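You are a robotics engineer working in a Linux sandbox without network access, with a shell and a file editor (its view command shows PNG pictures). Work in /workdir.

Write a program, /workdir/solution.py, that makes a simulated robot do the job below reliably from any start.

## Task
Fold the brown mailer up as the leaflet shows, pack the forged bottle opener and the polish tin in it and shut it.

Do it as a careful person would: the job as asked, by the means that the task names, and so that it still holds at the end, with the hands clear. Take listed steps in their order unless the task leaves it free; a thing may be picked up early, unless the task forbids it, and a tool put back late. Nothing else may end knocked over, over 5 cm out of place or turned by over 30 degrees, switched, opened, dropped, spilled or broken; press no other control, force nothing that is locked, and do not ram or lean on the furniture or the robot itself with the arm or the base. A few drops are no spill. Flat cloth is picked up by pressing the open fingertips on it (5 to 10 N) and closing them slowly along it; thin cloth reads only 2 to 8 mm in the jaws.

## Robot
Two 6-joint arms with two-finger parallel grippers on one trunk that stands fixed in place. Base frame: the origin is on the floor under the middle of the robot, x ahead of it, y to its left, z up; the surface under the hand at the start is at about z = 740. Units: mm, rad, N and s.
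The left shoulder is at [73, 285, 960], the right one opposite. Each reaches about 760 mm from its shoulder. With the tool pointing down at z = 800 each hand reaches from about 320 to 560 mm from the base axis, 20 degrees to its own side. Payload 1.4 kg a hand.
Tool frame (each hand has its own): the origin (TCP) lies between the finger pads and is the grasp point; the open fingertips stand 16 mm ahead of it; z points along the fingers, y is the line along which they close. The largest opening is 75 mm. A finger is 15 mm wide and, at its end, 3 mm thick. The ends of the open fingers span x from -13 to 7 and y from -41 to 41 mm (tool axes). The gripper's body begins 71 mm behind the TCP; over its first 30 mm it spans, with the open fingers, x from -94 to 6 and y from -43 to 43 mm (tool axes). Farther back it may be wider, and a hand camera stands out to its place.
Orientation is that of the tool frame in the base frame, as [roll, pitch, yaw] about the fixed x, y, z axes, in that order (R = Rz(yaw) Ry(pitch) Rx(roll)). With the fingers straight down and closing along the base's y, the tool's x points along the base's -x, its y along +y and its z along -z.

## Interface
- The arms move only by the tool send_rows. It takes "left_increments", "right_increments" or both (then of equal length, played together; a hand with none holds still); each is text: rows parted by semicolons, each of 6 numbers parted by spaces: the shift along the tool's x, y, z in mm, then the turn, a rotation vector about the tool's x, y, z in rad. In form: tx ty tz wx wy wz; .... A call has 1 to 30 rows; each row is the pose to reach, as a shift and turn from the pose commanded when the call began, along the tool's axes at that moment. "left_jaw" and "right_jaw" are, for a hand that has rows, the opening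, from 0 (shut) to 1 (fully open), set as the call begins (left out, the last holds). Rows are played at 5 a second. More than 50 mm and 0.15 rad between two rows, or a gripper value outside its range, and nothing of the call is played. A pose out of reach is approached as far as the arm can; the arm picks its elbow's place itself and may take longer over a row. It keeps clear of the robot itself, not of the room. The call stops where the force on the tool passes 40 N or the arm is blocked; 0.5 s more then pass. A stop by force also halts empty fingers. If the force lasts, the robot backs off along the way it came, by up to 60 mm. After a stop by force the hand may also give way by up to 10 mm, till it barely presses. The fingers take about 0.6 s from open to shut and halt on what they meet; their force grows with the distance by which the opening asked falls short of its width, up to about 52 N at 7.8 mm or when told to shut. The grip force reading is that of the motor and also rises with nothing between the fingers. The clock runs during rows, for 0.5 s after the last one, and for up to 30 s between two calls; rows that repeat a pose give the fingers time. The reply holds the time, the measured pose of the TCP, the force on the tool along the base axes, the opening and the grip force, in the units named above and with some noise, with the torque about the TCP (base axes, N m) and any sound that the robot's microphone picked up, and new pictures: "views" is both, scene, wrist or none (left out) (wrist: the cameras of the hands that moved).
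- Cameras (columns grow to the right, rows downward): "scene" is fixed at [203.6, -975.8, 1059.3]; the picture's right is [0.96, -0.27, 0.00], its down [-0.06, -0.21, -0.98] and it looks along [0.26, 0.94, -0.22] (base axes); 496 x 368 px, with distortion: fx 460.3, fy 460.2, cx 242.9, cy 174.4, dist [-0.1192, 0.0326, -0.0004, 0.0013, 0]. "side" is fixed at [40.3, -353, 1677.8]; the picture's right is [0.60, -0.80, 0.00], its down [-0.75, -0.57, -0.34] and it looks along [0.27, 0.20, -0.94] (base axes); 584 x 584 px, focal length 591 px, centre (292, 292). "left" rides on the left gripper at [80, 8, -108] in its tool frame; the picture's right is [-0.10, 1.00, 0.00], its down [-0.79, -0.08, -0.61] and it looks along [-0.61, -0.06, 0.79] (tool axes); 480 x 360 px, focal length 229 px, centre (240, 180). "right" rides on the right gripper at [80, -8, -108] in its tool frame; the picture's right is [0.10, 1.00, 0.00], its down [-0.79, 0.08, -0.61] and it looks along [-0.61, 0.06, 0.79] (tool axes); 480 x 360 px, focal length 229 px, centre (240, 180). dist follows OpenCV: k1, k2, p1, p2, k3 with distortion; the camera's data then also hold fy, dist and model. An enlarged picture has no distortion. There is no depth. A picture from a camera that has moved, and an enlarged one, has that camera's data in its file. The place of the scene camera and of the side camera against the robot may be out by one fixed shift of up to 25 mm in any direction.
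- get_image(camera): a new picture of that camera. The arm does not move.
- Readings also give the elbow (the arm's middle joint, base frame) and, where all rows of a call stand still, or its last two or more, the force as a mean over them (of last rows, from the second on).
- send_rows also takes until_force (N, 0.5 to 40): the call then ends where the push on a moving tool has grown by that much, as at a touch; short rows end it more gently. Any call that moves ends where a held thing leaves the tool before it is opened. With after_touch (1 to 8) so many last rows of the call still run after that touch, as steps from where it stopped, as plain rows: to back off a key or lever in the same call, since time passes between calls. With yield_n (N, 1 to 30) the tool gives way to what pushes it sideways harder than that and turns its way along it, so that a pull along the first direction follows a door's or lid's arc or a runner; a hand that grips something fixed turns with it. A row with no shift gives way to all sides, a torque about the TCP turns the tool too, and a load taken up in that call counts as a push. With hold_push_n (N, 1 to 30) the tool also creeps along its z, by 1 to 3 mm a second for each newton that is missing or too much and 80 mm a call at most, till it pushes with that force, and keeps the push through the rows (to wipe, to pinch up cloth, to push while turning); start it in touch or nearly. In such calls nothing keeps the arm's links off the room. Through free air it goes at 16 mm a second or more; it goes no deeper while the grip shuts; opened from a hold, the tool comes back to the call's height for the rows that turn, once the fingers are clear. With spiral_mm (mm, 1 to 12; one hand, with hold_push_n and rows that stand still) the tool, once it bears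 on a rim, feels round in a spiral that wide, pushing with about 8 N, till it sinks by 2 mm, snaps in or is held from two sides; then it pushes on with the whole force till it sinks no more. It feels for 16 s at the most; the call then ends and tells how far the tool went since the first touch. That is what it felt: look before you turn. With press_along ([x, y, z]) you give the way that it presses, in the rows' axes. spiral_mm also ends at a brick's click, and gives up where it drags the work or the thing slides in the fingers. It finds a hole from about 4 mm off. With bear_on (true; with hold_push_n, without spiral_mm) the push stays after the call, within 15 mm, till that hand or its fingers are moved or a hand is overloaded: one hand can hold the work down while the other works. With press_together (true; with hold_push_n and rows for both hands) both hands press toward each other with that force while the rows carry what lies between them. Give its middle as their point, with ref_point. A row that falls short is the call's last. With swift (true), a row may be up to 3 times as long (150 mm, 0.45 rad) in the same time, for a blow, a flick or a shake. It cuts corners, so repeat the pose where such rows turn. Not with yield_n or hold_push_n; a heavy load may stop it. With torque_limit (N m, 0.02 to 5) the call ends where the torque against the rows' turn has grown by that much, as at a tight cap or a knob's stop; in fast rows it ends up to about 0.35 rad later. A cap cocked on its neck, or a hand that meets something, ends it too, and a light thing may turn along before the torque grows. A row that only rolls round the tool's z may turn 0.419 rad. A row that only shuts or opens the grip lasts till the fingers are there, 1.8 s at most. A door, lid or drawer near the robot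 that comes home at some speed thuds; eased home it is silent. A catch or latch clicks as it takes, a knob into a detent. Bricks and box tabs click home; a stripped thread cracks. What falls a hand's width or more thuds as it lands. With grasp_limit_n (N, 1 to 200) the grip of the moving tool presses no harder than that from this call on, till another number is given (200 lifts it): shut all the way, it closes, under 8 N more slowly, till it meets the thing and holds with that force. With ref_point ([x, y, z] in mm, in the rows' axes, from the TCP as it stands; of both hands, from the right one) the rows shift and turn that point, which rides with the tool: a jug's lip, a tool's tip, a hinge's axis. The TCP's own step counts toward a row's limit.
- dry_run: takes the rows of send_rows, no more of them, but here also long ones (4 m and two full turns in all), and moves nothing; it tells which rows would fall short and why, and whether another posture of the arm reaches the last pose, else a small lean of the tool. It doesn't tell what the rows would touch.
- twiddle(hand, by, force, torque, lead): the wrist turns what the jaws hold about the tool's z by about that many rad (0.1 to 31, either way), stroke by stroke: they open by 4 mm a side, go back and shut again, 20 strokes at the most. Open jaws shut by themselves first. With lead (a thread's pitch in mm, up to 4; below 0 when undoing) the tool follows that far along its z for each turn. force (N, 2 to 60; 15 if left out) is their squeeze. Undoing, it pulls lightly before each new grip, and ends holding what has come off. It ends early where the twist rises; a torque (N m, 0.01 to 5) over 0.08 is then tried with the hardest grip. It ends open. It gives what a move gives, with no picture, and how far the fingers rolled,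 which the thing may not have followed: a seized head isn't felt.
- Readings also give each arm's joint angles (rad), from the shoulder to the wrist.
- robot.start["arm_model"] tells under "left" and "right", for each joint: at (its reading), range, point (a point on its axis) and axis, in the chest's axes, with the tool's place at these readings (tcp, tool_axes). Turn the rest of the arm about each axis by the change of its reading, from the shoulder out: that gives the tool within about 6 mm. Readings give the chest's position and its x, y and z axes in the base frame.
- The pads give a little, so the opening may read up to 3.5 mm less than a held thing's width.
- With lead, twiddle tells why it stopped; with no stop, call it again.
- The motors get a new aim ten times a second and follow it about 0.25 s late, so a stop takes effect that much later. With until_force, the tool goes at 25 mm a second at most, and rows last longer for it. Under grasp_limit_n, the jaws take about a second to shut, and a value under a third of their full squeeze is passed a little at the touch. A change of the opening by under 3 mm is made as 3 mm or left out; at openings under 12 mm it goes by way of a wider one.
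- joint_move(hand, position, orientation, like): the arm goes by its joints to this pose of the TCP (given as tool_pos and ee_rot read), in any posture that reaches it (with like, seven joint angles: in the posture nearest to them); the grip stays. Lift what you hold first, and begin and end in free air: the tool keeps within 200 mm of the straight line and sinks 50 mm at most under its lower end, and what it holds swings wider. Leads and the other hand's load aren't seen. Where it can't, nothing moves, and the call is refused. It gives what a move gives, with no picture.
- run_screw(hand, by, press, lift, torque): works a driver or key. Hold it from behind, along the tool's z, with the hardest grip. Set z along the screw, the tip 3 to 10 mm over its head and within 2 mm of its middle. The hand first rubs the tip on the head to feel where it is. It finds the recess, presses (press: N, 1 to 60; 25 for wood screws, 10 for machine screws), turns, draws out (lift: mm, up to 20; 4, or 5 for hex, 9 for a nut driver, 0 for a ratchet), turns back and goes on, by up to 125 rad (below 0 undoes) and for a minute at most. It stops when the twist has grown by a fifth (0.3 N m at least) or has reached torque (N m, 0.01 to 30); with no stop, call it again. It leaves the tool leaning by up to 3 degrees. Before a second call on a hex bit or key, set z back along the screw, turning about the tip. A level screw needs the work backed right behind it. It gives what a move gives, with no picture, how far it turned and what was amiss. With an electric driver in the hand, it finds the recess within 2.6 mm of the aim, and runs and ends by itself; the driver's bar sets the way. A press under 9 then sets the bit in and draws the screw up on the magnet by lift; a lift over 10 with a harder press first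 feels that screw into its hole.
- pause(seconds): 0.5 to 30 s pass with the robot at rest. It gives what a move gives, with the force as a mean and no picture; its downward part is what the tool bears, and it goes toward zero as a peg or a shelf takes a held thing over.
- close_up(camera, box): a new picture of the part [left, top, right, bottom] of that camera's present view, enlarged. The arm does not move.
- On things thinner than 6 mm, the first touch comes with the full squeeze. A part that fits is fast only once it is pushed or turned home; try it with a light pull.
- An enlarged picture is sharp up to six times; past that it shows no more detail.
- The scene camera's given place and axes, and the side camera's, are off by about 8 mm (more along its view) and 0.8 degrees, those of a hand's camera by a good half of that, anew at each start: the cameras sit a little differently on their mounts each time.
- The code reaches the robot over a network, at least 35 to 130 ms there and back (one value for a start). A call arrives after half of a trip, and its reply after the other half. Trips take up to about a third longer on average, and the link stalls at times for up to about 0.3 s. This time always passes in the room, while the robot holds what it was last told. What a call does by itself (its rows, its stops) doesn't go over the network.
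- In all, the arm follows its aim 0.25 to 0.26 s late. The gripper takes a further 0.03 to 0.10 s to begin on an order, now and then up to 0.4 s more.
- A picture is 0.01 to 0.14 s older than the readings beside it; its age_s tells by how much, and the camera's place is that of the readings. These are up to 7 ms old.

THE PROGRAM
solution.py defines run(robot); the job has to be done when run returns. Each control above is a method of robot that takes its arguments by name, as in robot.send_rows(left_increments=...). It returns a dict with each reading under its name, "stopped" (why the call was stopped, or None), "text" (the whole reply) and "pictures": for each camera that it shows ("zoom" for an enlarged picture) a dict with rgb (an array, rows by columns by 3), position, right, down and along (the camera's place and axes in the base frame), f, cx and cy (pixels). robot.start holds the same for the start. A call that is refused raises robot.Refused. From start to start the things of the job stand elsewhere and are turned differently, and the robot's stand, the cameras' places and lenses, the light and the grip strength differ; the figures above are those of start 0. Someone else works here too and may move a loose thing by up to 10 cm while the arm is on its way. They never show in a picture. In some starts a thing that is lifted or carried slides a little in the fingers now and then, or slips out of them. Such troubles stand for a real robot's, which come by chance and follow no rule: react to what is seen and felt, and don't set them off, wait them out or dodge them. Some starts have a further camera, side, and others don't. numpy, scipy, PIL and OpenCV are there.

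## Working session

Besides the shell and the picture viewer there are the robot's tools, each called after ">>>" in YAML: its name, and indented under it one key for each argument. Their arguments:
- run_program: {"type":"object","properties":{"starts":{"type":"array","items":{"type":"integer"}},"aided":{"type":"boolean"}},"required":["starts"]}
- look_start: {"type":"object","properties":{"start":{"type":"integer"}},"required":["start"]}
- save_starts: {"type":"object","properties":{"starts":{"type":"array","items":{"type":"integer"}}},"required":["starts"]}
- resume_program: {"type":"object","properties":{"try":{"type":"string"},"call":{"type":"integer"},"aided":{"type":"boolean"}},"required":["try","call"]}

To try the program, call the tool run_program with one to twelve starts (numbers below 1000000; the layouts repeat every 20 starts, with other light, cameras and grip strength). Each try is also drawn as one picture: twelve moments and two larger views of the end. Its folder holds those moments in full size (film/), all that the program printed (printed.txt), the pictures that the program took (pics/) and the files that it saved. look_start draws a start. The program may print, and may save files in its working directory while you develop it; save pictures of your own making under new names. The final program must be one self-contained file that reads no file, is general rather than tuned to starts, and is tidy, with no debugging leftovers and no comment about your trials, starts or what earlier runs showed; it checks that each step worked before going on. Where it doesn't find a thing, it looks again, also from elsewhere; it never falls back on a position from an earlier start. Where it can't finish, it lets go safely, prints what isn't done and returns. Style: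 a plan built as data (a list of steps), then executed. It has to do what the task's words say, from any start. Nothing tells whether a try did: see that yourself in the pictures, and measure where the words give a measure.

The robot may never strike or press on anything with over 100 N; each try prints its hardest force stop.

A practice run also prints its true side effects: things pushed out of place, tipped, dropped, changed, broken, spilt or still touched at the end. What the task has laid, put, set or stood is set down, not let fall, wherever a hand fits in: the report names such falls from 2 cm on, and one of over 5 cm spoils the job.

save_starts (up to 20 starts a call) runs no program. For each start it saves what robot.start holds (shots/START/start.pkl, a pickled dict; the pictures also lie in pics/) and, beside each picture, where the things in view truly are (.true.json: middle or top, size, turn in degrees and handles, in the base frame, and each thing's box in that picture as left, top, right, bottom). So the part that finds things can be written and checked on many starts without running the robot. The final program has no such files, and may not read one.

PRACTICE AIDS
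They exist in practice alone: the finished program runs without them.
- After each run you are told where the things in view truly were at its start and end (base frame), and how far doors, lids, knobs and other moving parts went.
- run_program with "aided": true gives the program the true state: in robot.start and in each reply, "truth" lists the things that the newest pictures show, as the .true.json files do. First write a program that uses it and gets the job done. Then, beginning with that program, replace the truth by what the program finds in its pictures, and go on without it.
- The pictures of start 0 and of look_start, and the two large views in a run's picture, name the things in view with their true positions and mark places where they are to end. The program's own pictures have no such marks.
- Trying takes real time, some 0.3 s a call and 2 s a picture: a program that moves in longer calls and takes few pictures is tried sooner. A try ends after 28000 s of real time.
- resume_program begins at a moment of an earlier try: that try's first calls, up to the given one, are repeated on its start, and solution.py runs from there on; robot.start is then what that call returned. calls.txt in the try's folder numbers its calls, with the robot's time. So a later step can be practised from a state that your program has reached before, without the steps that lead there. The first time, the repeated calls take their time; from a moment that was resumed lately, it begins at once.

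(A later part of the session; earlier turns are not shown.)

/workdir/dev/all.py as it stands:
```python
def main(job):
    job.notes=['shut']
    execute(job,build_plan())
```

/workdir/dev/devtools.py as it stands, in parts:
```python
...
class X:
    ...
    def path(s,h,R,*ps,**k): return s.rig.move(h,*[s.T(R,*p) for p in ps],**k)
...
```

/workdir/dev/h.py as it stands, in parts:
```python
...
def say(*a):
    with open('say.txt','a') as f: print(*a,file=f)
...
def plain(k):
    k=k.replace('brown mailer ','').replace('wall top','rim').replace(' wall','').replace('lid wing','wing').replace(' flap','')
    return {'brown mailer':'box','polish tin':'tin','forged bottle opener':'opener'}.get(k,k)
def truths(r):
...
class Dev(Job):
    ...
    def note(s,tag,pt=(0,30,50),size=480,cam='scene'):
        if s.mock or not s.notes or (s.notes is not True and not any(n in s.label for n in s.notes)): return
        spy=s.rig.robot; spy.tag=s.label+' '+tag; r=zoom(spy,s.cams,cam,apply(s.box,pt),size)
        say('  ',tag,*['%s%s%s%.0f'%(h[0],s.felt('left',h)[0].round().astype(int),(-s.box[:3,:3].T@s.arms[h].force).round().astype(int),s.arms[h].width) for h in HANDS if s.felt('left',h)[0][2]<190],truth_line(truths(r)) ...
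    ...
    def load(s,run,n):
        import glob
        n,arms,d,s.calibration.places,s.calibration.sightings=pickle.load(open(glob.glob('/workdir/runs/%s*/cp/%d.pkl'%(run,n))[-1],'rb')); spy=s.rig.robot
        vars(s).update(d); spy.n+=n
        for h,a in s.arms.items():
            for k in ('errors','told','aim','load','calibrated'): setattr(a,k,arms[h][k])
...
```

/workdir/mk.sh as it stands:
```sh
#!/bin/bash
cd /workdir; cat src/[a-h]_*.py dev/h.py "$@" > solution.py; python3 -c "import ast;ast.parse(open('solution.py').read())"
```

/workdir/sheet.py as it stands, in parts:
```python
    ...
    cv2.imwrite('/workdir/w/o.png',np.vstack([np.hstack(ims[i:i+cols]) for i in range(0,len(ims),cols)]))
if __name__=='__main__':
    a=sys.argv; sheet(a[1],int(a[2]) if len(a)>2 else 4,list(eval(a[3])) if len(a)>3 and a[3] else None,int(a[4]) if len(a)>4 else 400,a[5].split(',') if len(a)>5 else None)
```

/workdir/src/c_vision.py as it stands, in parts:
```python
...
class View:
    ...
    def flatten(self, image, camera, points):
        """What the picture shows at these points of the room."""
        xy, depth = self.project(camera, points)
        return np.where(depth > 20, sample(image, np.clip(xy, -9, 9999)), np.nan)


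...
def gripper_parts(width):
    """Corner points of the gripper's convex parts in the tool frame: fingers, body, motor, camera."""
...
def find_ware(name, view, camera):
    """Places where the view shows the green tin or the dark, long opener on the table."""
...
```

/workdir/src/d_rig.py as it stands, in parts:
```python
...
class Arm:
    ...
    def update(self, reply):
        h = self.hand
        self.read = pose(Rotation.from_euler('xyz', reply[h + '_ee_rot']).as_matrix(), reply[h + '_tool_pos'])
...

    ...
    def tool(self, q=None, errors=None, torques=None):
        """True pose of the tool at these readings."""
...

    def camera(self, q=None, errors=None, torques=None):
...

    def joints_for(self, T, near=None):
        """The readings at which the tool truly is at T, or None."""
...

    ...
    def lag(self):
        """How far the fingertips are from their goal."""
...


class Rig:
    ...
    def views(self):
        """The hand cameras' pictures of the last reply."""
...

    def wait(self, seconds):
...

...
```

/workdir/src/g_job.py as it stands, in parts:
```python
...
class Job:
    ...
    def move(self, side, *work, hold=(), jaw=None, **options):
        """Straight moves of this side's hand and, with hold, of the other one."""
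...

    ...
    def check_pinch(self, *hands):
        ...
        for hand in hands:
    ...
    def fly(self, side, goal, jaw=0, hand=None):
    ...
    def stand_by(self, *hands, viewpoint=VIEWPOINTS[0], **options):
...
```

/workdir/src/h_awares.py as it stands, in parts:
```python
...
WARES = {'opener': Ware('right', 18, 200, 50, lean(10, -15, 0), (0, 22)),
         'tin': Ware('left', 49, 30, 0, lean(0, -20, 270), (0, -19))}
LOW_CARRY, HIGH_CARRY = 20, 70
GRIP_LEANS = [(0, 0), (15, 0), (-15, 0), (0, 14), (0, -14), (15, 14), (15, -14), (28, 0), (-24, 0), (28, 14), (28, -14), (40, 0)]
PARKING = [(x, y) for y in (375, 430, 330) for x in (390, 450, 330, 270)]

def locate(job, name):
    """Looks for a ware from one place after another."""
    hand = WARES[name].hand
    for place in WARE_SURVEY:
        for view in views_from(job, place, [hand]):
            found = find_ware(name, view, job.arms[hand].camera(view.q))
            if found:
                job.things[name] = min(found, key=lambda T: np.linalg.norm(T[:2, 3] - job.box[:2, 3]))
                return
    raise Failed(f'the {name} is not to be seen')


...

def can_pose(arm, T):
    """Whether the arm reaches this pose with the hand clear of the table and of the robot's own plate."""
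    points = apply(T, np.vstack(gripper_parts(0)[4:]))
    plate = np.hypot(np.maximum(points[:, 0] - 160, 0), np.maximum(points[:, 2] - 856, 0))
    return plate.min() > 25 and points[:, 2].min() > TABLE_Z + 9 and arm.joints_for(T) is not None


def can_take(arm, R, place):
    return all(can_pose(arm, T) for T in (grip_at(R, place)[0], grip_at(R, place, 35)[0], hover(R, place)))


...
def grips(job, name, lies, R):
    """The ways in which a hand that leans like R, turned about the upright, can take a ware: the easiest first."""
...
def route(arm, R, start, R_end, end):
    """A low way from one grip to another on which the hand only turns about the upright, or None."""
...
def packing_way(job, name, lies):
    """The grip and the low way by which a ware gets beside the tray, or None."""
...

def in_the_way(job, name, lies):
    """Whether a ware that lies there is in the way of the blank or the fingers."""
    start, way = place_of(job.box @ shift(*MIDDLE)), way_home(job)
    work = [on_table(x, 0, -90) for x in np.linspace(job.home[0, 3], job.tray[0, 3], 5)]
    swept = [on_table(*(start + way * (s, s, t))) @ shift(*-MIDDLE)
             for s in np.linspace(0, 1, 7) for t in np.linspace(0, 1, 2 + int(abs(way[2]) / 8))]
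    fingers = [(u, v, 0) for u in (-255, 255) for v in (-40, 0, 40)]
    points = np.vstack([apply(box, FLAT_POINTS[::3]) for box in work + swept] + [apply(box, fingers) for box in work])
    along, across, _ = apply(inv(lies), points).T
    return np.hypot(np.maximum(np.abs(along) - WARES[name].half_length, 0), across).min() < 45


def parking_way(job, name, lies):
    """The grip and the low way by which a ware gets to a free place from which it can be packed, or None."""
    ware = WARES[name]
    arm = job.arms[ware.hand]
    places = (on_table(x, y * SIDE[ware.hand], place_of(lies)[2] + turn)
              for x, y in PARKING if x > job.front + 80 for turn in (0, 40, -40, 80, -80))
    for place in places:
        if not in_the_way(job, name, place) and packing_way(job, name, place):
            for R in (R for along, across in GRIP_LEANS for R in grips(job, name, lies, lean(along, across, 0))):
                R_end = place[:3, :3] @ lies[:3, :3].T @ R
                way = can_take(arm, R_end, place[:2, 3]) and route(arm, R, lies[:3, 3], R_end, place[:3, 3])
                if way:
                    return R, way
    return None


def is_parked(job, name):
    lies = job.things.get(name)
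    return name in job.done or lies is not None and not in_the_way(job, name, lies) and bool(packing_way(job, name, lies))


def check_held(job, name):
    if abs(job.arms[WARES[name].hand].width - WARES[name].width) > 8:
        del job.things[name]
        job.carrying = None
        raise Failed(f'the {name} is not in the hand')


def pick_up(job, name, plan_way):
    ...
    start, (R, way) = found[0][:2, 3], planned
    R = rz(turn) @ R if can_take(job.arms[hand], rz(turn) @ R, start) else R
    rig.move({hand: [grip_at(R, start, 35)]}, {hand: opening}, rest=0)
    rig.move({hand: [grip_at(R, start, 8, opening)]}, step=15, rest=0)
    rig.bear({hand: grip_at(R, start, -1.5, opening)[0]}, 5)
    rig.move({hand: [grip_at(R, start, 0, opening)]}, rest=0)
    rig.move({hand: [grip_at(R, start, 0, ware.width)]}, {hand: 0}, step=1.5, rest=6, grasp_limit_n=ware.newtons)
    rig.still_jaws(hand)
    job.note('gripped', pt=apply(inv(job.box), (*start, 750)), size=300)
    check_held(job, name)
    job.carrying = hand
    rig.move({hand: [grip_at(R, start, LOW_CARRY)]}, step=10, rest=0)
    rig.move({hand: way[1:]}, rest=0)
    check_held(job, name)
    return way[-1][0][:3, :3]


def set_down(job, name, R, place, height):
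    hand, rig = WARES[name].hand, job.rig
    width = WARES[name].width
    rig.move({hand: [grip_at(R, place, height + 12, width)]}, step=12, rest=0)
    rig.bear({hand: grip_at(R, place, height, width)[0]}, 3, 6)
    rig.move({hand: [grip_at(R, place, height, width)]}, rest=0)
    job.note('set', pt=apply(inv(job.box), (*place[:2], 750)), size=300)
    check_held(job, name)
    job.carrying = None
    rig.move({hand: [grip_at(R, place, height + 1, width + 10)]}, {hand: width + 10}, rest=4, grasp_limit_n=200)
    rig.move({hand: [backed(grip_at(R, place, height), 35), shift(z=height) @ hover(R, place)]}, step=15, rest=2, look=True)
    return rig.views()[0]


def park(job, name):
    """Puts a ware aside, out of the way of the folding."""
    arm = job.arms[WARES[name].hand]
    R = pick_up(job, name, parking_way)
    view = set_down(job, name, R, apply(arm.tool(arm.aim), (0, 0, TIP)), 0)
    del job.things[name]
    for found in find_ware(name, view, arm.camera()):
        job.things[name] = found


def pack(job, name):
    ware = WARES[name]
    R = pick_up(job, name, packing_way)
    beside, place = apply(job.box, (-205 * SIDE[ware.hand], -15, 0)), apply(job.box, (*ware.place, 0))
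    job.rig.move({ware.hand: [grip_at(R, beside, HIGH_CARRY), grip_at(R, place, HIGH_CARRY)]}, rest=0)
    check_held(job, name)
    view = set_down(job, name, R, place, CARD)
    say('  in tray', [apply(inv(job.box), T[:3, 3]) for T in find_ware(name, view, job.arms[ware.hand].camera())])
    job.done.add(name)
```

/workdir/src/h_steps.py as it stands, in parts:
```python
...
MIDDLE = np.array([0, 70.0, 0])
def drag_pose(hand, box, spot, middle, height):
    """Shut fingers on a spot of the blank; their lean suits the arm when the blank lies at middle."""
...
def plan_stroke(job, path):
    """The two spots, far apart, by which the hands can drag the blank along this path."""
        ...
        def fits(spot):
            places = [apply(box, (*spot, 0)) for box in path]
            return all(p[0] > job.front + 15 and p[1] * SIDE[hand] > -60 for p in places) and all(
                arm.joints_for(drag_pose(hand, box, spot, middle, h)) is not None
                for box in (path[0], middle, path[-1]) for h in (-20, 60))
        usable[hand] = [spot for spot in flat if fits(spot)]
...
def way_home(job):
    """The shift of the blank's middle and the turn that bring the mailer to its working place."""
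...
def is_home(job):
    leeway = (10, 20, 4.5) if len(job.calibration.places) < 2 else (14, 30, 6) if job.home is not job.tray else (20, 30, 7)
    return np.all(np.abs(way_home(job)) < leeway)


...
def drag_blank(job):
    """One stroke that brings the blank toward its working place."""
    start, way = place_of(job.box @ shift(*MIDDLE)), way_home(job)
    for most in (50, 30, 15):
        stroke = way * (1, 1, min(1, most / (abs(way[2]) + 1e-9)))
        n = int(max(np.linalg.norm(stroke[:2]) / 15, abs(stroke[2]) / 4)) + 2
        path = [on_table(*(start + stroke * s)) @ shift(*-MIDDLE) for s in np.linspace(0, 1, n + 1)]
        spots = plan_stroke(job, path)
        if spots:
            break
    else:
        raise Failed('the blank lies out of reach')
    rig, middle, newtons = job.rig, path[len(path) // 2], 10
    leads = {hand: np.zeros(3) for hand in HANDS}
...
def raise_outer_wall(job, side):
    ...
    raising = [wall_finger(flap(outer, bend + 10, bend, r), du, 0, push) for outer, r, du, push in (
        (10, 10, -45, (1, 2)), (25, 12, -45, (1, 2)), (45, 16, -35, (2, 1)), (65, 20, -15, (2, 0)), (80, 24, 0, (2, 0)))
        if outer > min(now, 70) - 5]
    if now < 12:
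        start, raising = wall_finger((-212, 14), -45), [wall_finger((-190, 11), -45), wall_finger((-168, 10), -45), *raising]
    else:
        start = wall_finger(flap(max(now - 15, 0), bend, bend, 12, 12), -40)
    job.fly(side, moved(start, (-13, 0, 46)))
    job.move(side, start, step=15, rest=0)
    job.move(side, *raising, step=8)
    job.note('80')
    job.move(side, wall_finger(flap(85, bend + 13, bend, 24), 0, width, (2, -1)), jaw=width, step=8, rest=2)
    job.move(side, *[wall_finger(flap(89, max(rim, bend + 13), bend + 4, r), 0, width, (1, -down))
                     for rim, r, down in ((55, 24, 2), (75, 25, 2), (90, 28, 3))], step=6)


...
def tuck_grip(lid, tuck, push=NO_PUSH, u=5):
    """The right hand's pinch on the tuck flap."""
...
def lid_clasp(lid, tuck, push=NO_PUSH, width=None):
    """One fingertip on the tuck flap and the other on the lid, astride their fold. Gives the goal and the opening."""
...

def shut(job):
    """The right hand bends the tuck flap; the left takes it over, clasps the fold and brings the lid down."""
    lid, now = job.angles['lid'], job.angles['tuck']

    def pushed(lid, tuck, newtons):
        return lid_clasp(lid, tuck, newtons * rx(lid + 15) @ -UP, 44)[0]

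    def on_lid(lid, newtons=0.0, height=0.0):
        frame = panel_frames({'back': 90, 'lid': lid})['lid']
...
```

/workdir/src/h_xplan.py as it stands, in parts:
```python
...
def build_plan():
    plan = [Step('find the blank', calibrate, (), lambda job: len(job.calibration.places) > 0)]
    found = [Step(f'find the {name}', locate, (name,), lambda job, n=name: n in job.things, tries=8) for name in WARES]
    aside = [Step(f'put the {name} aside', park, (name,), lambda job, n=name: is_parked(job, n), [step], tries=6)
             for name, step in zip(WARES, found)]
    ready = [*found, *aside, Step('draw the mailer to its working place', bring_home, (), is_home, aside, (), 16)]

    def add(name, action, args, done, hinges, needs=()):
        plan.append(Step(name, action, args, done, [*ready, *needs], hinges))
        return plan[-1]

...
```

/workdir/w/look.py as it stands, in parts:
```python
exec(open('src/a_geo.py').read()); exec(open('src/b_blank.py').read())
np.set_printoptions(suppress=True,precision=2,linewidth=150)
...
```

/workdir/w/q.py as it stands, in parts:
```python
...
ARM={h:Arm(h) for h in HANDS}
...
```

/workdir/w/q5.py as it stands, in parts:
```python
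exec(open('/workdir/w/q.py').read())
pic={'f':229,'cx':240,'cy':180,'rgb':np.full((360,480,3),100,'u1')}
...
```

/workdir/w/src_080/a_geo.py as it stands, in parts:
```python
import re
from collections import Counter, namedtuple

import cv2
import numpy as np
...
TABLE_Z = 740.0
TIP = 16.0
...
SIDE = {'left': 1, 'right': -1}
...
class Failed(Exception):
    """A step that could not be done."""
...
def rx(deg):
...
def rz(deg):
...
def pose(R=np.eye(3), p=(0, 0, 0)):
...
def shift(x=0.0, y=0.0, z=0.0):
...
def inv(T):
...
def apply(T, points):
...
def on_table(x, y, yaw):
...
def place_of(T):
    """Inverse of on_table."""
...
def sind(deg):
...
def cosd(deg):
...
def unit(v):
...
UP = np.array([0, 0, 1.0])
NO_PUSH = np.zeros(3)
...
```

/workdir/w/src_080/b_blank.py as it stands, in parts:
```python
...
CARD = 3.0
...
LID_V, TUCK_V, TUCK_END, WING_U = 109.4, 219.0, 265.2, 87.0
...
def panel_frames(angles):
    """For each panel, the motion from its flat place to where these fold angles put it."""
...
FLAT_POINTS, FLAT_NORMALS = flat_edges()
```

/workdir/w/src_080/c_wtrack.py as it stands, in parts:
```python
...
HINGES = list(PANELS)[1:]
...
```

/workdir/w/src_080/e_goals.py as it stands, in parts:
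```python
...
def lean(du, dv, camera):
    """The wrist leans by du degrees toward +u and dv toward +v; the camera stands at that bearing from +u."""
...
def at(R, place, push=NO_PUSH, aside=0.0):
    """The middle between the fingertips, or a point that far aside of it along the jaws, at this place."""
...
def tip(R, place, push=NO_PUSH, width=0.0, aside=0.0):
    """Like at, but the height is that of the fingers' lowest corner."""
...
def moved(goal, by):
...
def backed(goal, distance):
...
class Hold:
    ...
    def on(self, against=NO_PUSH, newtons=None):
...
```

```bash
cd /workdir && python3 - <<'EOF'
s=open('src/h_steps.py').read()
a=s.index("def shut(job):")
s=s[:a]+'''def clasp_lid(job):
    """The right hand bends the tuck flap by its edge; the left one takes it over and bends it on."""
    lid, now = job.angles['lid'], job.angles['tuck']

    def pushed(lid, tuck, newtons):
        return lid_clasp(lid, tuck, newtons * rx(lid + 15) @ -UP, 44)[0]

    job.fly('left', backed(tuck_grip(lid, now, u=28), 70), 44, 'right')
    job.move('left', hold=[tuck_grip(lid, now, u=28)], step=15)
    job.move('left', hold=[tuck_grip(lid, now, u=28)], jaw=0, rest=6)
    job.check_pinch('right')
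    job.move('left', hold=[tuck_grip(*a, (0, 0, -5), 28) for a in np.linspace((lid, now), (-7, 83), 12)], rest=2)
    job.note('90', pt=(0, 30, 130), size=300)
    job.fly('left', moved(pushed(-6, 84, 0), (-40, 0, 45)), 44)
    job.move('left', moved(pushed(-6, 84, 0), (0, 0, 8)), step=15)
    job.move('left', pushed(-6, 84, 0), pushed(-6, 88, 5), step=5, rest=2)
    job.note('landed', pt=(0, 30, 130), size=300)
    job.move('left', hold=[tuck_grip(-6, 82, u=28)], jaw=25, rest=4)
    job.move('left', hold=[backed(tuck_grip(-6, 82, u=28), 80)], rest=0)
    job.stand_by('right', rest=0)
    job.move('left', pushed(-3, 100, 5), pushed(0, 112, 5), pushed(0, 120, 5), step=5, rest=2)
    job.note('120', pt=(0, 30, 130), size=300)


def on_lid(lid, newtons=0.0, height=0.0):
    frame = panel_frames({'back': 90, 'lid': lid})['lid']
    return tip(lean(38, 10, -60), apply(frame, (35, TUCK_V - 35, -height)), newtons * frame[:3, 2])


def shut(job):
    """The left hand clasps the tuck flap to the lid and leads it in behind the front wall; the right one presses home."""
    def clasp(lid, tuck, forward, down):
        goal, width = lid_clasp(lid, tuck, rx(lid) @ (0, -forward, -down))
        job.move('left', goal, jaw=width, step=8, rest=2)
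        job.note('%d %d %s' % (lid, tuck, job.arms['left'].lag().round()), pt=(0, 0, 90), size=300)
        return goal, width

    clasp_lid(job)
    clasp(0, 124, 0, 4)
    clasp(12, 130, 1, 3)
    for bent in (130, 140):
        for lid, tuck in ((35, bent), (55, bent), (67, bent - 3), (74, 116)):
            goal, width = clasp(lid, tuck, 1.5, 1.5)
        if job.arms['left'].lag()[2] > -6:
            break
    else:
        raise Failed('the lid does not go in')
    job.fly('left', backed(on_lid(70, 0, 15), 60), hand='right')
    job.move('left', hold=[on_lid(70, 0, 15), on_lid(74), on_lid(78, 5)], step=8, rest=2)
    job.note('helped', pt=(0, 0, 90), size=300)
    job.move('left', moved(goal, NO_PUSH), jaw=width + 10, rest=3)
    job.note('opened', pt=(0, 0, 90), size=300)
    job.move('left', backed(goal, 70), step=10, rest=0)
    job.note('out', pt=(0, 0, 90), size=300)
    job.move('left', hold=[on_lid(90, 6), on_lid(90, 14)], step=6, rest=3)
    job.note('home', pt=(0, 0, 90), size=300)
    job.stand_by('left', rest=0)
    job.rig.wait(30)
    job.move('left', hold=[on_lid(90, 2), on_lid(90, 0, 60)], step=10)
    job.angles.update(lid=90, tuck=90)


'''
s=s.replace("""    return np.all(np.abs(way_home(job)) < leeway)""","""    return job.angles['lid'] > 20 or np.all(np.abs(way_home(job)) < leeway)""")
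s=s.replace("""            return all(p[0] > job.front + 15 and p[1] * SIDE[hand] > -60 for p in places) and all(
                arm.joints_for(drag_pose(hand, box, spot, middle, h)) is not None
                for box in (path[0], middle, path[-1]) for h in (-20, 60))""","""            return (all(p[0] > job.front + 15 and p[1] * SIDE[hand] > -60 for p in places)
                    and all(off_plate(drag_pose(hand, box, spot, middle, 0)) for box in path)
                    and all(arm.joints_for(drag_pose(hand, box, spot, middle, h)) is not None
                            for box in (path[0], middle, path[-1]) for h in (-20, 60)))""")
s=s.replace("n = int(max(np.linalg.norm(stroke[:2]) / 15, abs(stroke[2]) / 4)) + 2","n = int(max(np.linalg.norm(stroke[:2]) / 12, abs(stroke[2]) / 3)) + 2")
open('src/h_steps.py','w').write(s)

s=open('src/h_awares.py').read()
a=s.index("def can_pose(arm, T):"); b=s.index("def can_take(")
s=s[:a]+'''def off_plate(T):
    """Whether a hand at this pose keeps clear of the robot's own plate."""
    points = apply(T, HAND_BODY)
    return np.hypot(np.maximum(points[:, 0] - 160, 0), np.maximum(points[:, 2] - 856, 0)).min() > 25


def can_pose(arm, T):
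    return off_plate(T) and apply(T, HAND_BODY)[:, 2].min() > TABLE_Z + 9 and arm.joints_for(T) is not None


'''+s[b:]
s=s.replace("LOW_CARRY, HIGH_CARRY = 20, 70\n","LOW_CARRY, HIGH_CARRY = 20, 70\nHAND_BODY = np.vstack(gripper_parts(0)[4:])\n")
s=s.replace("GRIP_LEANS = [(0, 0), (15, 0), (-15, 0), (0, 14), (0, -14), (15, 14), (15, -14), (28, 0), (-24, 0), (28, 14), (28, -14), (40, 0)]",
"GRIP_LEANS = [(0, 0), (15, 0), (-15, 0), (0, 14), (0, -14), (15, 14), (15, -14), (28, 0), (-24, 0), (28, 14), (28, -14),\n              (38, 0), (0, 25), (0, -25), (25, 25), (25, -25), (43, 0), (47, 0)]")
a=s.index("def parking_way("); b=s.index("def is_parked(")
s=s[:a]+'''def parking_way(job, name, lies):
    """The grip and the low way by which a ware gets to a free place from which it can be packed, or part of the way."""
    ware, (x, y, yaw) = WARES[name], place_of(lies)
    arm = job.arms[ware.hand]
    takes = [R for along, across in GRIP_LEANS for R in grips(job, name, lies, lean(along, across, 0))][:8]
    spots = [np.array([px, py * SIDE[ware.hand]]) for px, py in PARKING if px > job.front + 80]
    places = [on_table(*spot, yaw + turn) for spot in spots for turn in (0, 40, -40, 80, -80)]
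    free = (place for place in places if not in_the_way(job, name, place) and packing_way(job, name, place))
    nearer = (on_table(*((x, y) + 90 * unit(spot - (x, y))), yaw) for spot in spots)
    nearer = (place for place in nearer if room_from(name, place, apply(job.box, FLAT_POINTS)) > 35)
    for place in chained(free, nearer) if takes else ():
        for R in takes:
            R_end = place[:3, :3] @ lies[:3, :3].T @ R
            way = can_take(arm, R_end, place[:2, 3]) and route(arm, R, lies[:3, 3], R_end, place[:3, 3])
            if way:
                return R, way
    return None


'''+s[b:]
s=s.replace('''    along, across, _ = apply(inv(lies), points).T
    return np.hypot(np.maximum(np.abs(along) - WARES[name].half_length, 0), across).min() < 45
''','''    return room_from(name, lies, points) < 45
''')
s=s.replace('''def in_the_way(job, name, lies):''','''def room_from(name, lies, points):
    along, across, _ = apply(inv(lies), points).T
    return np.hypot(np.maximum(np.abs(along) - WARES[name].half_length, 0), across).min()


def in_the_way(job, name, lies):''')
s=s.replace('''    """Looks for a ware from one place after another."""
    hand = WARES[name].hand
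''','''    """Looks for a ware in the tray, and then on the table from one place after another."""
    hand = WARES[name].hand
    if job.locked:
        job.rig.fly({hand: job.goal(hand, OVER_TRAY)[0]}, {hand: 75}, rest=2, look=True, grasp_limit_n=200)
        inside_tray = in_tray(name, job.rig.views()[0], job.arms[hand].camera(), job.box)
        job.stand_by(hand, rest=0)
        if inside_tray:
            job.done.add(name)
            return
''')
s=s.replace("PARKING = [","OVER_TRAY = at(lean(0, -12, 180), (-25, -10, 150))\nPARKING = [")
s=s.replace('''    view = set_down(job, name, R, place, CARD)
    say('  in tray', [apply(inv(job.box), T[:3, 3]) for T in find_ware(name, view, job.arms[ware.hand].camera())])
    job.done.add(name)
''','''    set_down(job, name, R, place, CARD)
''')
# the ware's place is unknown from the moment it is lifted
s=s.replace('''        del job.things[name]
        job.carrying = None
''','''        job.carrying = None
''')
s=s.replace('''    job.note('gripped', pt=apply(inv(job.box), (*start, 750)), size=300)
''','''    job.note('gripped', pt=apply(inv(job.box), (*start, 750)), size=300)
    del job.things[name]
''')
s=s.replace('''    view = set_down(job, name, R, apply(arm.tool(arm.aim), (0, 0, TIP)), 0)
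    del job.things[name]
    for found in find_ware(name, view, arm.camera()):
        job.things[name] = found
''','''    set_down(job, name, R, apply(arm.tool(arm.aim), (0, 0, TIP)), 0)
''')
s=s.replace('''step=15, rest=2, look=True)
    return rig.views()[0]
''','''step=15, rest=0)
''')
open('src/h_awares.py','w').write(s)
s=open('src/a_geo.py').read()
s=s.replace("from collections import Counter, namedtuple\n","from collections import Counter, namedtuple\nfrom itertools import chain as chained\n")
open('src/a_geo.py','w').write(s)
s=open('src/c_vision.py').read()
s+='''def in_tray(name, view, camera, box):
    """Whether the tray's brown floor shows enough of the tin's green or the opener's grey."""
    u, v = np.meshgrid(np.arange(-86, 87, 2), np.arange(-50, 51, 2))
    floor = apply(box, np.stack([u, v, np.full(u.shape, 12)], -1))
    light, brown, green = (view.flatten(image, camera, floor) for image in (view.light, view.brown, view.green))
    brown, green = brown * light / (light - 29), green - np.nanpercentile(green, 30)
    grey = (brown < np.nanpercentile(brown, 70) - 0.07) & (green < 0.03)
    say('  tray', name, 4 * np.sum(green > 0.06), 4 * np.sum(grey), np.isfinite(brown).mean().round(2))
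    return 4 * np.sum(green > 0.06) > 700 if name == 'tin' else 4 * np.sum(grey) > 1100


'''
open('src/c_vision.py','w').write(s)
s=open('src/h_xplan.py').read()
s=s.replace("lambda job, n=name: n in job.things, tries=8) for name in WARES]","lambda job, n=name: n in job.things or n in job.done, tries=8)\n             for name in WARES]")
open('src/h_xplan.py','w').write(s)
EOF
./mk.sh dev/all.py; cat > w/t7.py <<'EOF'
"""Offline: can the wares be parked and the blank be dragged in each layout, also when things have been moved?"""
exec(open('/workdir/w/q.py').read())
import json,glob,time
from multiprocessing import Pool
class J: pass
def case(a):
    s,k=a; rng=np.random.default_rng(s*100+k); T={}
    for f in glob.glob(f'/workdir/shots/{s}/pics/*.true.json')+glob.glob(f'/workdir/shots/{s}/*.true.json'):
        d=json.load(open(f)); d=d if isinstance(d,list) else d.get('things',d)
        for t in d: T[t['name']]=t
    P={n:on_table(*T[m]['centre'][:2],T[m]['yaw']) for n,m in (('box','brown mailer'),('opener','forged bottle opener'),('tin','polish tin'))}
    job=J(); job.arms=ARM; job.box=P['box']; job.locked=set(); job.angles=dict.fromkeys(HINGES,0.)
    reach=apply(job.box,FLAT_POINTS)[:,0]; job.front=reach.min()
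    job.home=on_table(np.clip(reach.max()-240,288,305),0,-90); job.tray=on_table(np.clip(reach.max()-255,390,410),0,-90)
    out=[s,k]; t0=time.time()
    for name in WARES:
        lies=P[name]
        if k:
            a=rng.uniform(0,360); lies=shift(80*cosd(a),80*sind(a))@lies@pose(rz(rng.uniform(-30,30)))
            if room_from(name,lies,apply(job.box,FLAT_POINTS))<25 or lies[0,3]<190: continue
        o=[name,place_of(lies).round()]
        for i in range(4):
            if not in_the_way(job,name,lies) and packing_way(job,name,lies): break
            w=parking_way(job,name,lies)
            if not w: o.append('FAIL'); break
            E=w[1][-1][0]; lies=pose(E[:3,:3]@w[0].T@lies[:3,:3],(*apply(E,(0,0,TIP))[:2],740)); o+=['tilt%d'%np.degrees(np.arccos(-w[0][2,2])),place_of(lies).round()]
        else: o.append('FAIL loop')
        out+=o
    if not k:
        for i in range(8):
            start,way=place_of(job.box@shift(*MIDDLE)),way_home(job)
            if np.abs(way).max()<3: break
            for most in (50,30,15):
                stroke=way*(1,1,min(1,most/(abs(way[2])+1e-9))); path=[on_table(*(start+stroke*x))@shift(*-MIDDLE) for x in np.linspace(0,1,9)]
                spots=plan_stroke(job,path)
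                if spots: break
            else: out.append('DRAG FAIL'); break
            out.append(list(spots.values())); job.box=path[-1]
    return ' '.join(map(str,out+['%ds'%(time.time()-t0)]))
if __name__=='__main__':
    for r in Pool(8).map(case,eval(sys.argv[1])):
        if len(sys.argv)<3 or 'FAIL' in r: print(r.replace('. ',' ').replace('.]',']').replace('  ',' '))
EOF
nproc; time python3 w/t7.py "[(s,0) for s in range(20)]"
```

```text
2
0 0 opener [ 541 -354 -134] tin [ 397 161 -173] tilt0 [ 390 375 -173] [(-183, 0), (120, 78)] 4s
1 0 opener [ 604 -256  82] tilt14 [ 390 -375  82] tin [ 615 225 -121] [(-183, 0), (183, 0)] 2s
2 0 opener [ 543 -180 -156] tilt15 [ 390 -375 -156] tin [529 232 66] [(-183, 0), (183, 0)] 1s
3 0 opener [ 577 -291 169] tilt15 [ 390 -375 169] tin [527 222 143] [(-183, 0), (183, 0)] 1s
4 0 opener [ 582 -356 -98] tin [524 154 -44] tilt0 [390 375 -44] [(-183, 0), (183, 0)] 6s
5 0 opener [ 511 -217 -103] tilt0 [ 390 -375 -103] tin [476 359 33] [(-183, 0), (183, 0)] 1s
6 0 opener [ 523 -261 -133] tin [ 617 431 -136] [(104, 175), (-122, 0)] [(55, 240), (55, -80)] [(-55, 240), (183, 0)] [(-120, 78), (183, 0)] 1s
7 0 opener [ 454 -224 -110] tilt0 [ 390 -375 -110] tin [462 273 103] tilt0 [390 375 103] [(-183, 0), (183, 0)] 5s
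8 0 opener [ 540 -219 145] tilt0 [ 390 -375 145] tin [710 210 165] tilt38 [450 375 165] [(-183, 0), (183, 0)] 6s
9 0 opener [ 564 -407 -67] tilt15 [ 390 -375 -67] tin [275 334 74] [(-120, 78), (183, 0)] 1s
10 0 opener [ 425 -325 -113] tilt0 [ 390 -375 -113] tin [292 208 -74] tilt0 [390 375 -74] [(-120, 78), (183, 0)] 4s
11 0 opener [ 366 -226 132] tilt0 [ 390 -375 132] tin [342 327 123] tilt0 [390 375 123] [(120, 78), (-120, -78)] [(55, 240), (55, -80)] [(-55, 240), (183, 0)] [(-183, 0), (183, 0)] 5s
12 0 opener [ 357 -339  31] tilt0 [ 450 -375  31] tin [316 227 65] tilt0 [390 375 65] [(-183, 0), (120, 78)] 4s
13 0 opener [ 497 -238 -73] tilt0 [ 390 -375 -73] tin [622 400  5] [(-183, 0), (183, 0)] 1s
14 0 opener [ 376 -364 -136] tin [304 308 63] [(-183, 0), (183, 0)] 0s
15 0 opener [ 337 -317 -11] tin [284 318 -5] [(-183, 0), (120, 78)] 0s
16 0 opener [ 375 -376 -163] tin [ 353 273 -117] tilt0 [ 390 375 -117] [(-183, 0), (183, 0)] 2s
17 0 opener [ 302 -338 132] tin [478 300 -37] [(-183, 0), (183, 0)] 0s
18 0 opener [ 204 -232 -86] tilt25 [ 390 -375 -46] tin [509 340 -7] [(-183, 0), (183, 0)] 0s
19 0 opener [ 241 -283 164] tilt15 [ 390 -375 164] tin [398 396 135] [(-183, 0), (120, 78)] 0s
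real	0m8.531s
user	0m15.928s
sys	0m0.150s
```

```bash
cd /workdir && time python3 w/t7.py "[(s,k) for s in range(20) for k in range(1,9)]" f; python3 dev/mock.py shut 2>&1 | tail; sed -i "s/job.notes=\['shut'\]/job.notes=['shut','roll']/" dev/all.py; ./mk.sh dev/all.py
```

```text
8 2 opener [ 620 -220 140] tilt20 [ 390 -375 140] tin [776 256 142] FAIL 9s
8 4 opener [ 585 -285 157] tilt15 [ 390 -375 157] tin [789 196 142] FAIL 9s

shut:1862 clasp_lid:1845 | l body/tuck -3,-3,-3,-3
shut:1863 clasp:1858 | l body/tuck -4,-4,-4,-4
shut:1864 clasp:1858 | l body/tuck -6,-6,-6,-6
shut:1867 clasp:1858 | l body/tuck -11,-11,-11,-11
shut:1873 | r motor/tuck -28,-28,-28,-28
shut:1879 | r motor/tuck -26,-26,-26,-26 | r motor/lid -27,-27,-27,-27
shut:1883 | r motor/lid -27,-27,-27,-27 | r motor/tuck -25,-25,-25,-25 | r body/tuck -12,-12,-12,-12
real	1m9.031s
user	2m14.724s
sys	0m0.210s
```

>>> run_program:
  starts: [0,1,3,6,8,9,11,12,18,19]
  aided: true

```text
start 0: the program ran to its end; ended at 630 s after 301 calls; force stops 1, the hardest at 41 N; side effects: none; picture: runs/091_start0/film.png
truly, at the start (base frame, mm): brown mailer middle [262.0, -146.0, 741.0], turned -121.0 degrees; forged bottle opener middle [541.0, -354.0, 750.0], turned -134.0 degrees; brown mailer inside top [266.0, -148.0, 743.0], turned -121.0 degrees; polish tin middle [397.0, 161.0, 750.0], turned -173.0 degrees; brown mailer left front ear middle [254.0, -2.0, 741.0], turned to -0.0 degrees (shut 90.0, open 0.0); brown mailer left wall top middle [342.0, -13.0, 741.0], turned to 0.0 degrees (shut 90.0, open 0.0); brown mailer left outer wall middle [326.0, -39.0, 741.0], turned to -0.0 degrees (shut 90.0, open 0.0); brown mailer left inner wall middle [357.0, 12.0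, 741.0], turned to 0.0 degrees (shut 90.0, open 0.0); brown mailer front wall middle [191.0, -104.0, 741.0], turned to 0.0 degrees (shut 90.0, open 0.0); brown mailer left back ear middle [394.0, -85.0, 741.0], turned to 0.0 degrees (shut 90.0, open 0.0); brown mailer back wall middle [334.0, -189.0, 741.0], turned to -0.0 degrees (shut 90.0, open 0.0); brown mailer left lid wing middle [459.0, -140.0, 741.0], turned to 0.0 degrees (shut 90.0, open 0.0); brown mailer right inner wall middle [168.0, -305.0, 741.0], turned to 0.0 degrees (shut 90.0, open 0.0); brown mailer right back ear middle [271.0, -291.0, 741.0], turned to 0.0 degrees (shut 90.0, open 0.0); brown mailer right wall top middle [183.0, -279.0, 741.0], turned to 0.0 degrees (shut 90.0, open 0.0); brown mailer lid middle [404.0, -231.0, 741.0], turned to -0.0 degrees (shut 90.0, open 0.0)
truly, at the end (base frame, mm): brown mailer middle [301.0, -26.0, 757.0], turned -93.0 degrees; forged bottle opener middle [541.0, -354.0, 750.0], turned -134.0 degrees; brown mailer inside top [306.0, -26.0, 758.0], turned -93.0 degrees; polish tin middle [401.0, 373.0, 750.0], turned -173.0 degrees; brown mailer right inner wall middle [298.0, -199.0, 781.0], turned to 22.9 degrees (shut 90.0, open 0.0); brown mailer left inner wall middle [318.0, 146.0, 781.0], turned to 27.0 degrees (shut 90.0, open 0.0); brown mailer left wall top middle [311.0, 128.0, 759.0], turned to 28.2 degrees (shut 90.0, open 0.0); brown mailer right wall top middle [293.0, -180.0, 759.0], turned to 28.8 degrees (shut 90.0, open 0.0); brown mailer left front ear middle [230.0, 98.0, 780.0], turned to 0.2 degrees (shut 90.0, open 0.0); brown mailer left outer wall middle [309.0, 99.0, 757.0], turned to 0.1 degrees (shut 90.0, open 0.0);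 brown mailer right outer wall middle [294.0, -151.0, 757.0], turned to 0.3 degrees (shut 90.0, open 0.0); brown mailer right front ear middle [216.0, -141.0, 780.0], turned to 0.3 degrees (shut 90.0, open 0.0); brown mailer right back ear middle [375.0, -126.0, 767.0], turned to 88.7 degrees (shut 90.0, open 0.0); brown mailer left back ear middle [386.0, 64.0, 767.0], turned to 90.3 degrees (shut 90.0, open 0.0); brown mailer right lid wing middle [459.0, -141.0, 742.0], turned to 0.5 degrees (shut 90.0, open 0.0); brown mailer left lid wing middle [471.0, 71.0, 742.0], turned to 0.7 degrees (shut 90.0, open 0.0)
truly, parts that move: brown mailer left front ear turns from 90 (shut) to 0 (open) degrees: -0 at the start, -0 to 0.2 on the way, 0.2 at the end; brown mailer left wall top turns from 90 (shut) to 0 (open) degrees: 0 at the start, -0.3 to 61.2 on the way, 28.2 at the end; brown mailer left outer wall turns from 90 (shut) to 0 (open) degrees: -0 at the start, -0.2 to 3.8 on the way, 0.1 at the end; brown mailer left inner wall turns from 90 (shut) to 0 (open) degrees: 0 at the start, -0.8 to 60.2 on the way, 27 at the end; brown mailer front wall turns from 90 (shut) to 0 (open) degrees: 0 at the start, 0 to 0.3 on the way, 0.3 at the end; brown mailer left back ear turns from 90 (shut) to 0 (open) degrees: 0 at the start, 0 to 152.9 on the way, 90.3 at the end; brown mailer back wall turns from 90 (shut) to 0 (open) degrees: -0 at the start, -0.4 to 42.9 on the way, 15.9 at the end; brown mailer left lid wing turns from 90 (shut) to 0 (open) degrees: 0 at the start, 0 to 0.8 on the way, 0.7 at the end

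start 1: the program ran to its end; ended at 908 s after 447 calls; force stops 0; side effects: none; picture: runs/091_start1/film.png
truly, at the start (base frame, mm): brown mailer middle [429.0, 12.0, 741.0], turned -115.0 degrees; forged bottle opener middle [604.0, -256.0, 750.0], turned 82.0 degrees; brown mailer inside top [433.0, 11.0, 743.0], turned -115.0 degrees; polish tin middle [615.0, 225.0, 750.0], turned -121.0 degrees; brown mailer left front ear middle [405.0, 155.0, 741.0], turned to -0.0 degrees (shut 90.0, open 0.0); brown mailer right inner wall middle [352.0, -155.0, 741.0], turned to 0.0 degrees (shut 90.0, open 0.0); brown mailer left inner wall middle [506.0, 180.0, 741.0], turned to 0.0 degrees (shut 90.0, open 0.0); brown mailer left wall top middle [494.0, 153.0, 741.0], turned to 0.0 degrees (shut 90.0, open 0.0); brown mailer right wall top middle [364.0, -128.0, 741.0], turned to 0.0 degrees (shut 90.0, open 0.0); brown mailer left outer wall middle [482.0, 126.0, 741.0], turned to -0.0 degrees (shut 90.0, open 0.0)
truly, at the end (base frame, mm): brown mailer middle [393.0, -23.0, 781.0], turned -82.0 degrees; forged bottle opener middle [386.0, -377.0, 750.0], turned 86.0 degrees; brown mailer inside top [397.0, -22.0, 780.0], turned -82.0 degrees; polish tin middle [615.0, 225.0, 750.0], turned -121.0 degrees; brown mailer right inner wall middle [435.0, -191.0, 799.0], turned to 26.9 degrees (shut 90.0, open 0.0); brown mailer left inner wall middle [385.0, 150.0, 799.0], turned to 26.5 degrees (shut 90.0, open 0.0); brown mailer right front ear middle [401.0, -116.0, 828.0], turned to 93.3 degrees (shut 90.0, open 0.0); brown mailer right wall top middle [417.0, -175.0, 783.0], turned to 27.4 degrees (shut 90.0, open 0.0);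 brown mailer left wall top middle [372.0, 130.0, 783.0], turned to 29.0 degrees (shut 90.0, open 0.0); brown mailer left front ear middle [373.0, 72.0, 828.0], turned to 85.8 degrees (shut 90.0, open 0.0); brown mailer right outer wall middle [412.0, -146.0, 781.0], turned to 0.0 degrees (shut 90.0, open 0.0); brown mailer left outer wall middle [375.0, 101.0, 781.0], turned to 0.0 degrees (shut 90.0, open 0.0); brown mailer left back ear middle [444.0, 86.0, 766.0], turned to 77.5 degrees (shut 90.0, open 0.0); brown mailer front wall middle [368.0, -26.0, 843.0], turned to 79.5 degrees (shut 90.0, open 0.0); brown mailer right back ear middle [472.0, -106.0, 767.0], turned to 92.0 degrees (shut 90.0, open 0.0); brown mailer left lid wing middle [526.0, 104.0, 742.0], turned to 0.2 degrees (shut 90.0, open 0.0)
truly, parts that move: brown mailer left front ear turns from 90 (shut) to 0 (open) degrees: -0 at the start, -4.7 to 160.3 on the way, 85.8 at the end; brown mailer right inner wall turns from 90 (shut) to 0 (open) degrees: 0 at the start, 0 to 62 on the way, 26.9 at the end; brown mailer left inner wall turns from 90 (shut) to 0 (open) degrees: 0 at the start, -0.7 to 57.8 on the way, 26.5 at the end; brown mailer left wall top turns from 90 (shut) to 0 (open) degrees: 0 at the start, -0.2 to 61.9 on the way, 29 at the end; brown mailer right wall top turns from 90 (shut) to 0 (open) degrees: 0 at the start, -0.2 to 59.6 on the way, 27.4 at the end; brown mailer left outer wall turns from 90 (shut) to 0 (open) degrees: -0 at the start, -0.2 to 3.4 on the way, 0 at the end; brown mailer right outer wall turns from 90 (shut) to 0 (open) degrees: -0 at the start, -0.2 to 3.6 on the way, 0 at the end; brown mailer right front ear turns from 90 (shut) to 0 (open)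 degrees: -0 at the start, -4.7 to 160.4 on the way, 93.3 at the end

start 3: the program ran to its end; ended at 718 s after 336 calls; force stops 0; side effects: none; picture: runs/091_start3/film.png
truly, at the start (base frame, mm): brown mailer middle [386.0, -96.0, 741.0], turned -91.0 degrees; forged bottle opener middle [577.0, -291.0, 750.0], turned 169.0 degrees; brown mailer inside top [390.0, -97.0, 743.0], turned -91.0 degrees; polish tin middle [527.0, 222.0, 750.0], turned 143.0 degrees; brown mailer right inner wall middle [382.0, -281.0, 741.0], turned to 0.0 degrees (shut 90.0, open 0.0); brown mailer right wall top middle [383.0, -251.0, 741.0], turned to 0.0 degrees (shut 90.0, open 0.0); brown mailer right front ear middle [302.0, -215.0, 741.0], turned to -0.0 degrees (shut 90.0, open 0.0); brown mailer right outer wall middle [384.0, -221.0, 741.0], turned to -0.0 degrees (shut 90.0, open 0.0); brown mailer left inner wall middle [389.0, 88.0, 741.0], turned to 0.0 degrees (shut 90.0, open 0.0)
truly, at the end (base frame, mm): brown mailer middle [349.0, -60.0, 780.0], turned -89.0 degrees; forged bottle opener middle [577.0, -291.0, 750.0], turned 169.0 degrees; brown mailer inside top [353.0, -60.0, 779.0], turned -89.0 degrees; polish tin middle [527.0, 222.0, 750.0], turned 143.0 degrees; brown mailer right inner wall middle [367.0, -233.0, 798.0], turned to 21.5 degrees (shut 90.0, open 0.0); brown mailer right front ear middle [342.0, -154.0, 827.0], turned to 92.1 degrees (shut 90.0, open 0.0); brown mailer right wall top middle [351.0, -215.0, 782.0], turned to 30.9 degrees (shut 90.0, open 0.0); brown mailer right outer wall middle [350.0, -185.0, 780.0], turned to 0.2 degrees (shut 90.0, open 0.0); brown mailer left inner wall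 middle [366.0, 110.0, 801.0], turned to 27.1 degrees (shut 90.0, open 0.0); brown mailer right back ear middle [416.0, -154.0, 767.0], turned to 92.3 degrees (shut 90.0, open 0.0); brown mailer left wall top middle [350.0, 94.0, 784.0], turned to 28.2 degrees (shut 90.0, open 0.0); brown mailer front wall middle [321.0, -61.0, 841.0], turned to 78.9 degrees (shut 90.0, open 0.0); brown mailer left front ear middle [340.0, 38.0, 827.0], turned to 82.5 degrees (shut 90.0, open 0.0); brown mailer left outer wall middle [348.0, 65.0, 781.0], turned to 3.2 degrees (shut 90.0, open 0.0); brown mailer right lid wing middle [500.0, -165.0, 742.0], turned to 0.3 degrees (shut 90.0, open 0.0); brown mailer left back ear middle [414.0, 39.0, 766.0], turned to 81.0 degrees (shut 90.0, open 0.0)
truly, parts that move: brown mailer right inner wall turns from 90 (shut) to 0 (open) degrees: 0 at the start, -0.1 to 49.4 on the way, 21.5 at the end; brown mailer right wall top turns from 90 (shut) to 0 (open) degrees: 0 at the start, -0.3 to 65.9 on the way, 30.9 at the end; brown mailer right front ear turns from 90 (shut) to 0 (open) degrees: -0 at the start, -5.1 to 160 on the way, 92.1 at the end; brown mailer right outer wall turns from 90 (shut) to 0 (open) degrees: -0 at the start, -0.2 to 4 on the way, 0.2 at the end; brown mailer left inner wall turns from 90 (shut) to 0 (open) degrees: 0 at the start, 0 to 60.1 on the way, 27.1 at the end; brown mailer front wall turns from 90 (shut) to 0 (open) degrees: 0 at the start, 0 to 138.3 on the way, 78.9 at the end; brown mailer right back ear turns from 90 (shut) to 0 (open) degrees: 0 at the start, 0 to 156.5 on the way, 92.3 at the end; brown mailer left wall top turns from 90 (shut) to 0 (open) degrees: 0 at the start, -0.2 to 60.7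 on the way, 28.2 at the end

start 6: the program ran to its end; ended at 817 s after 395 calls; force stops 0; side effects: none; picture: runs/091_start6/film.png
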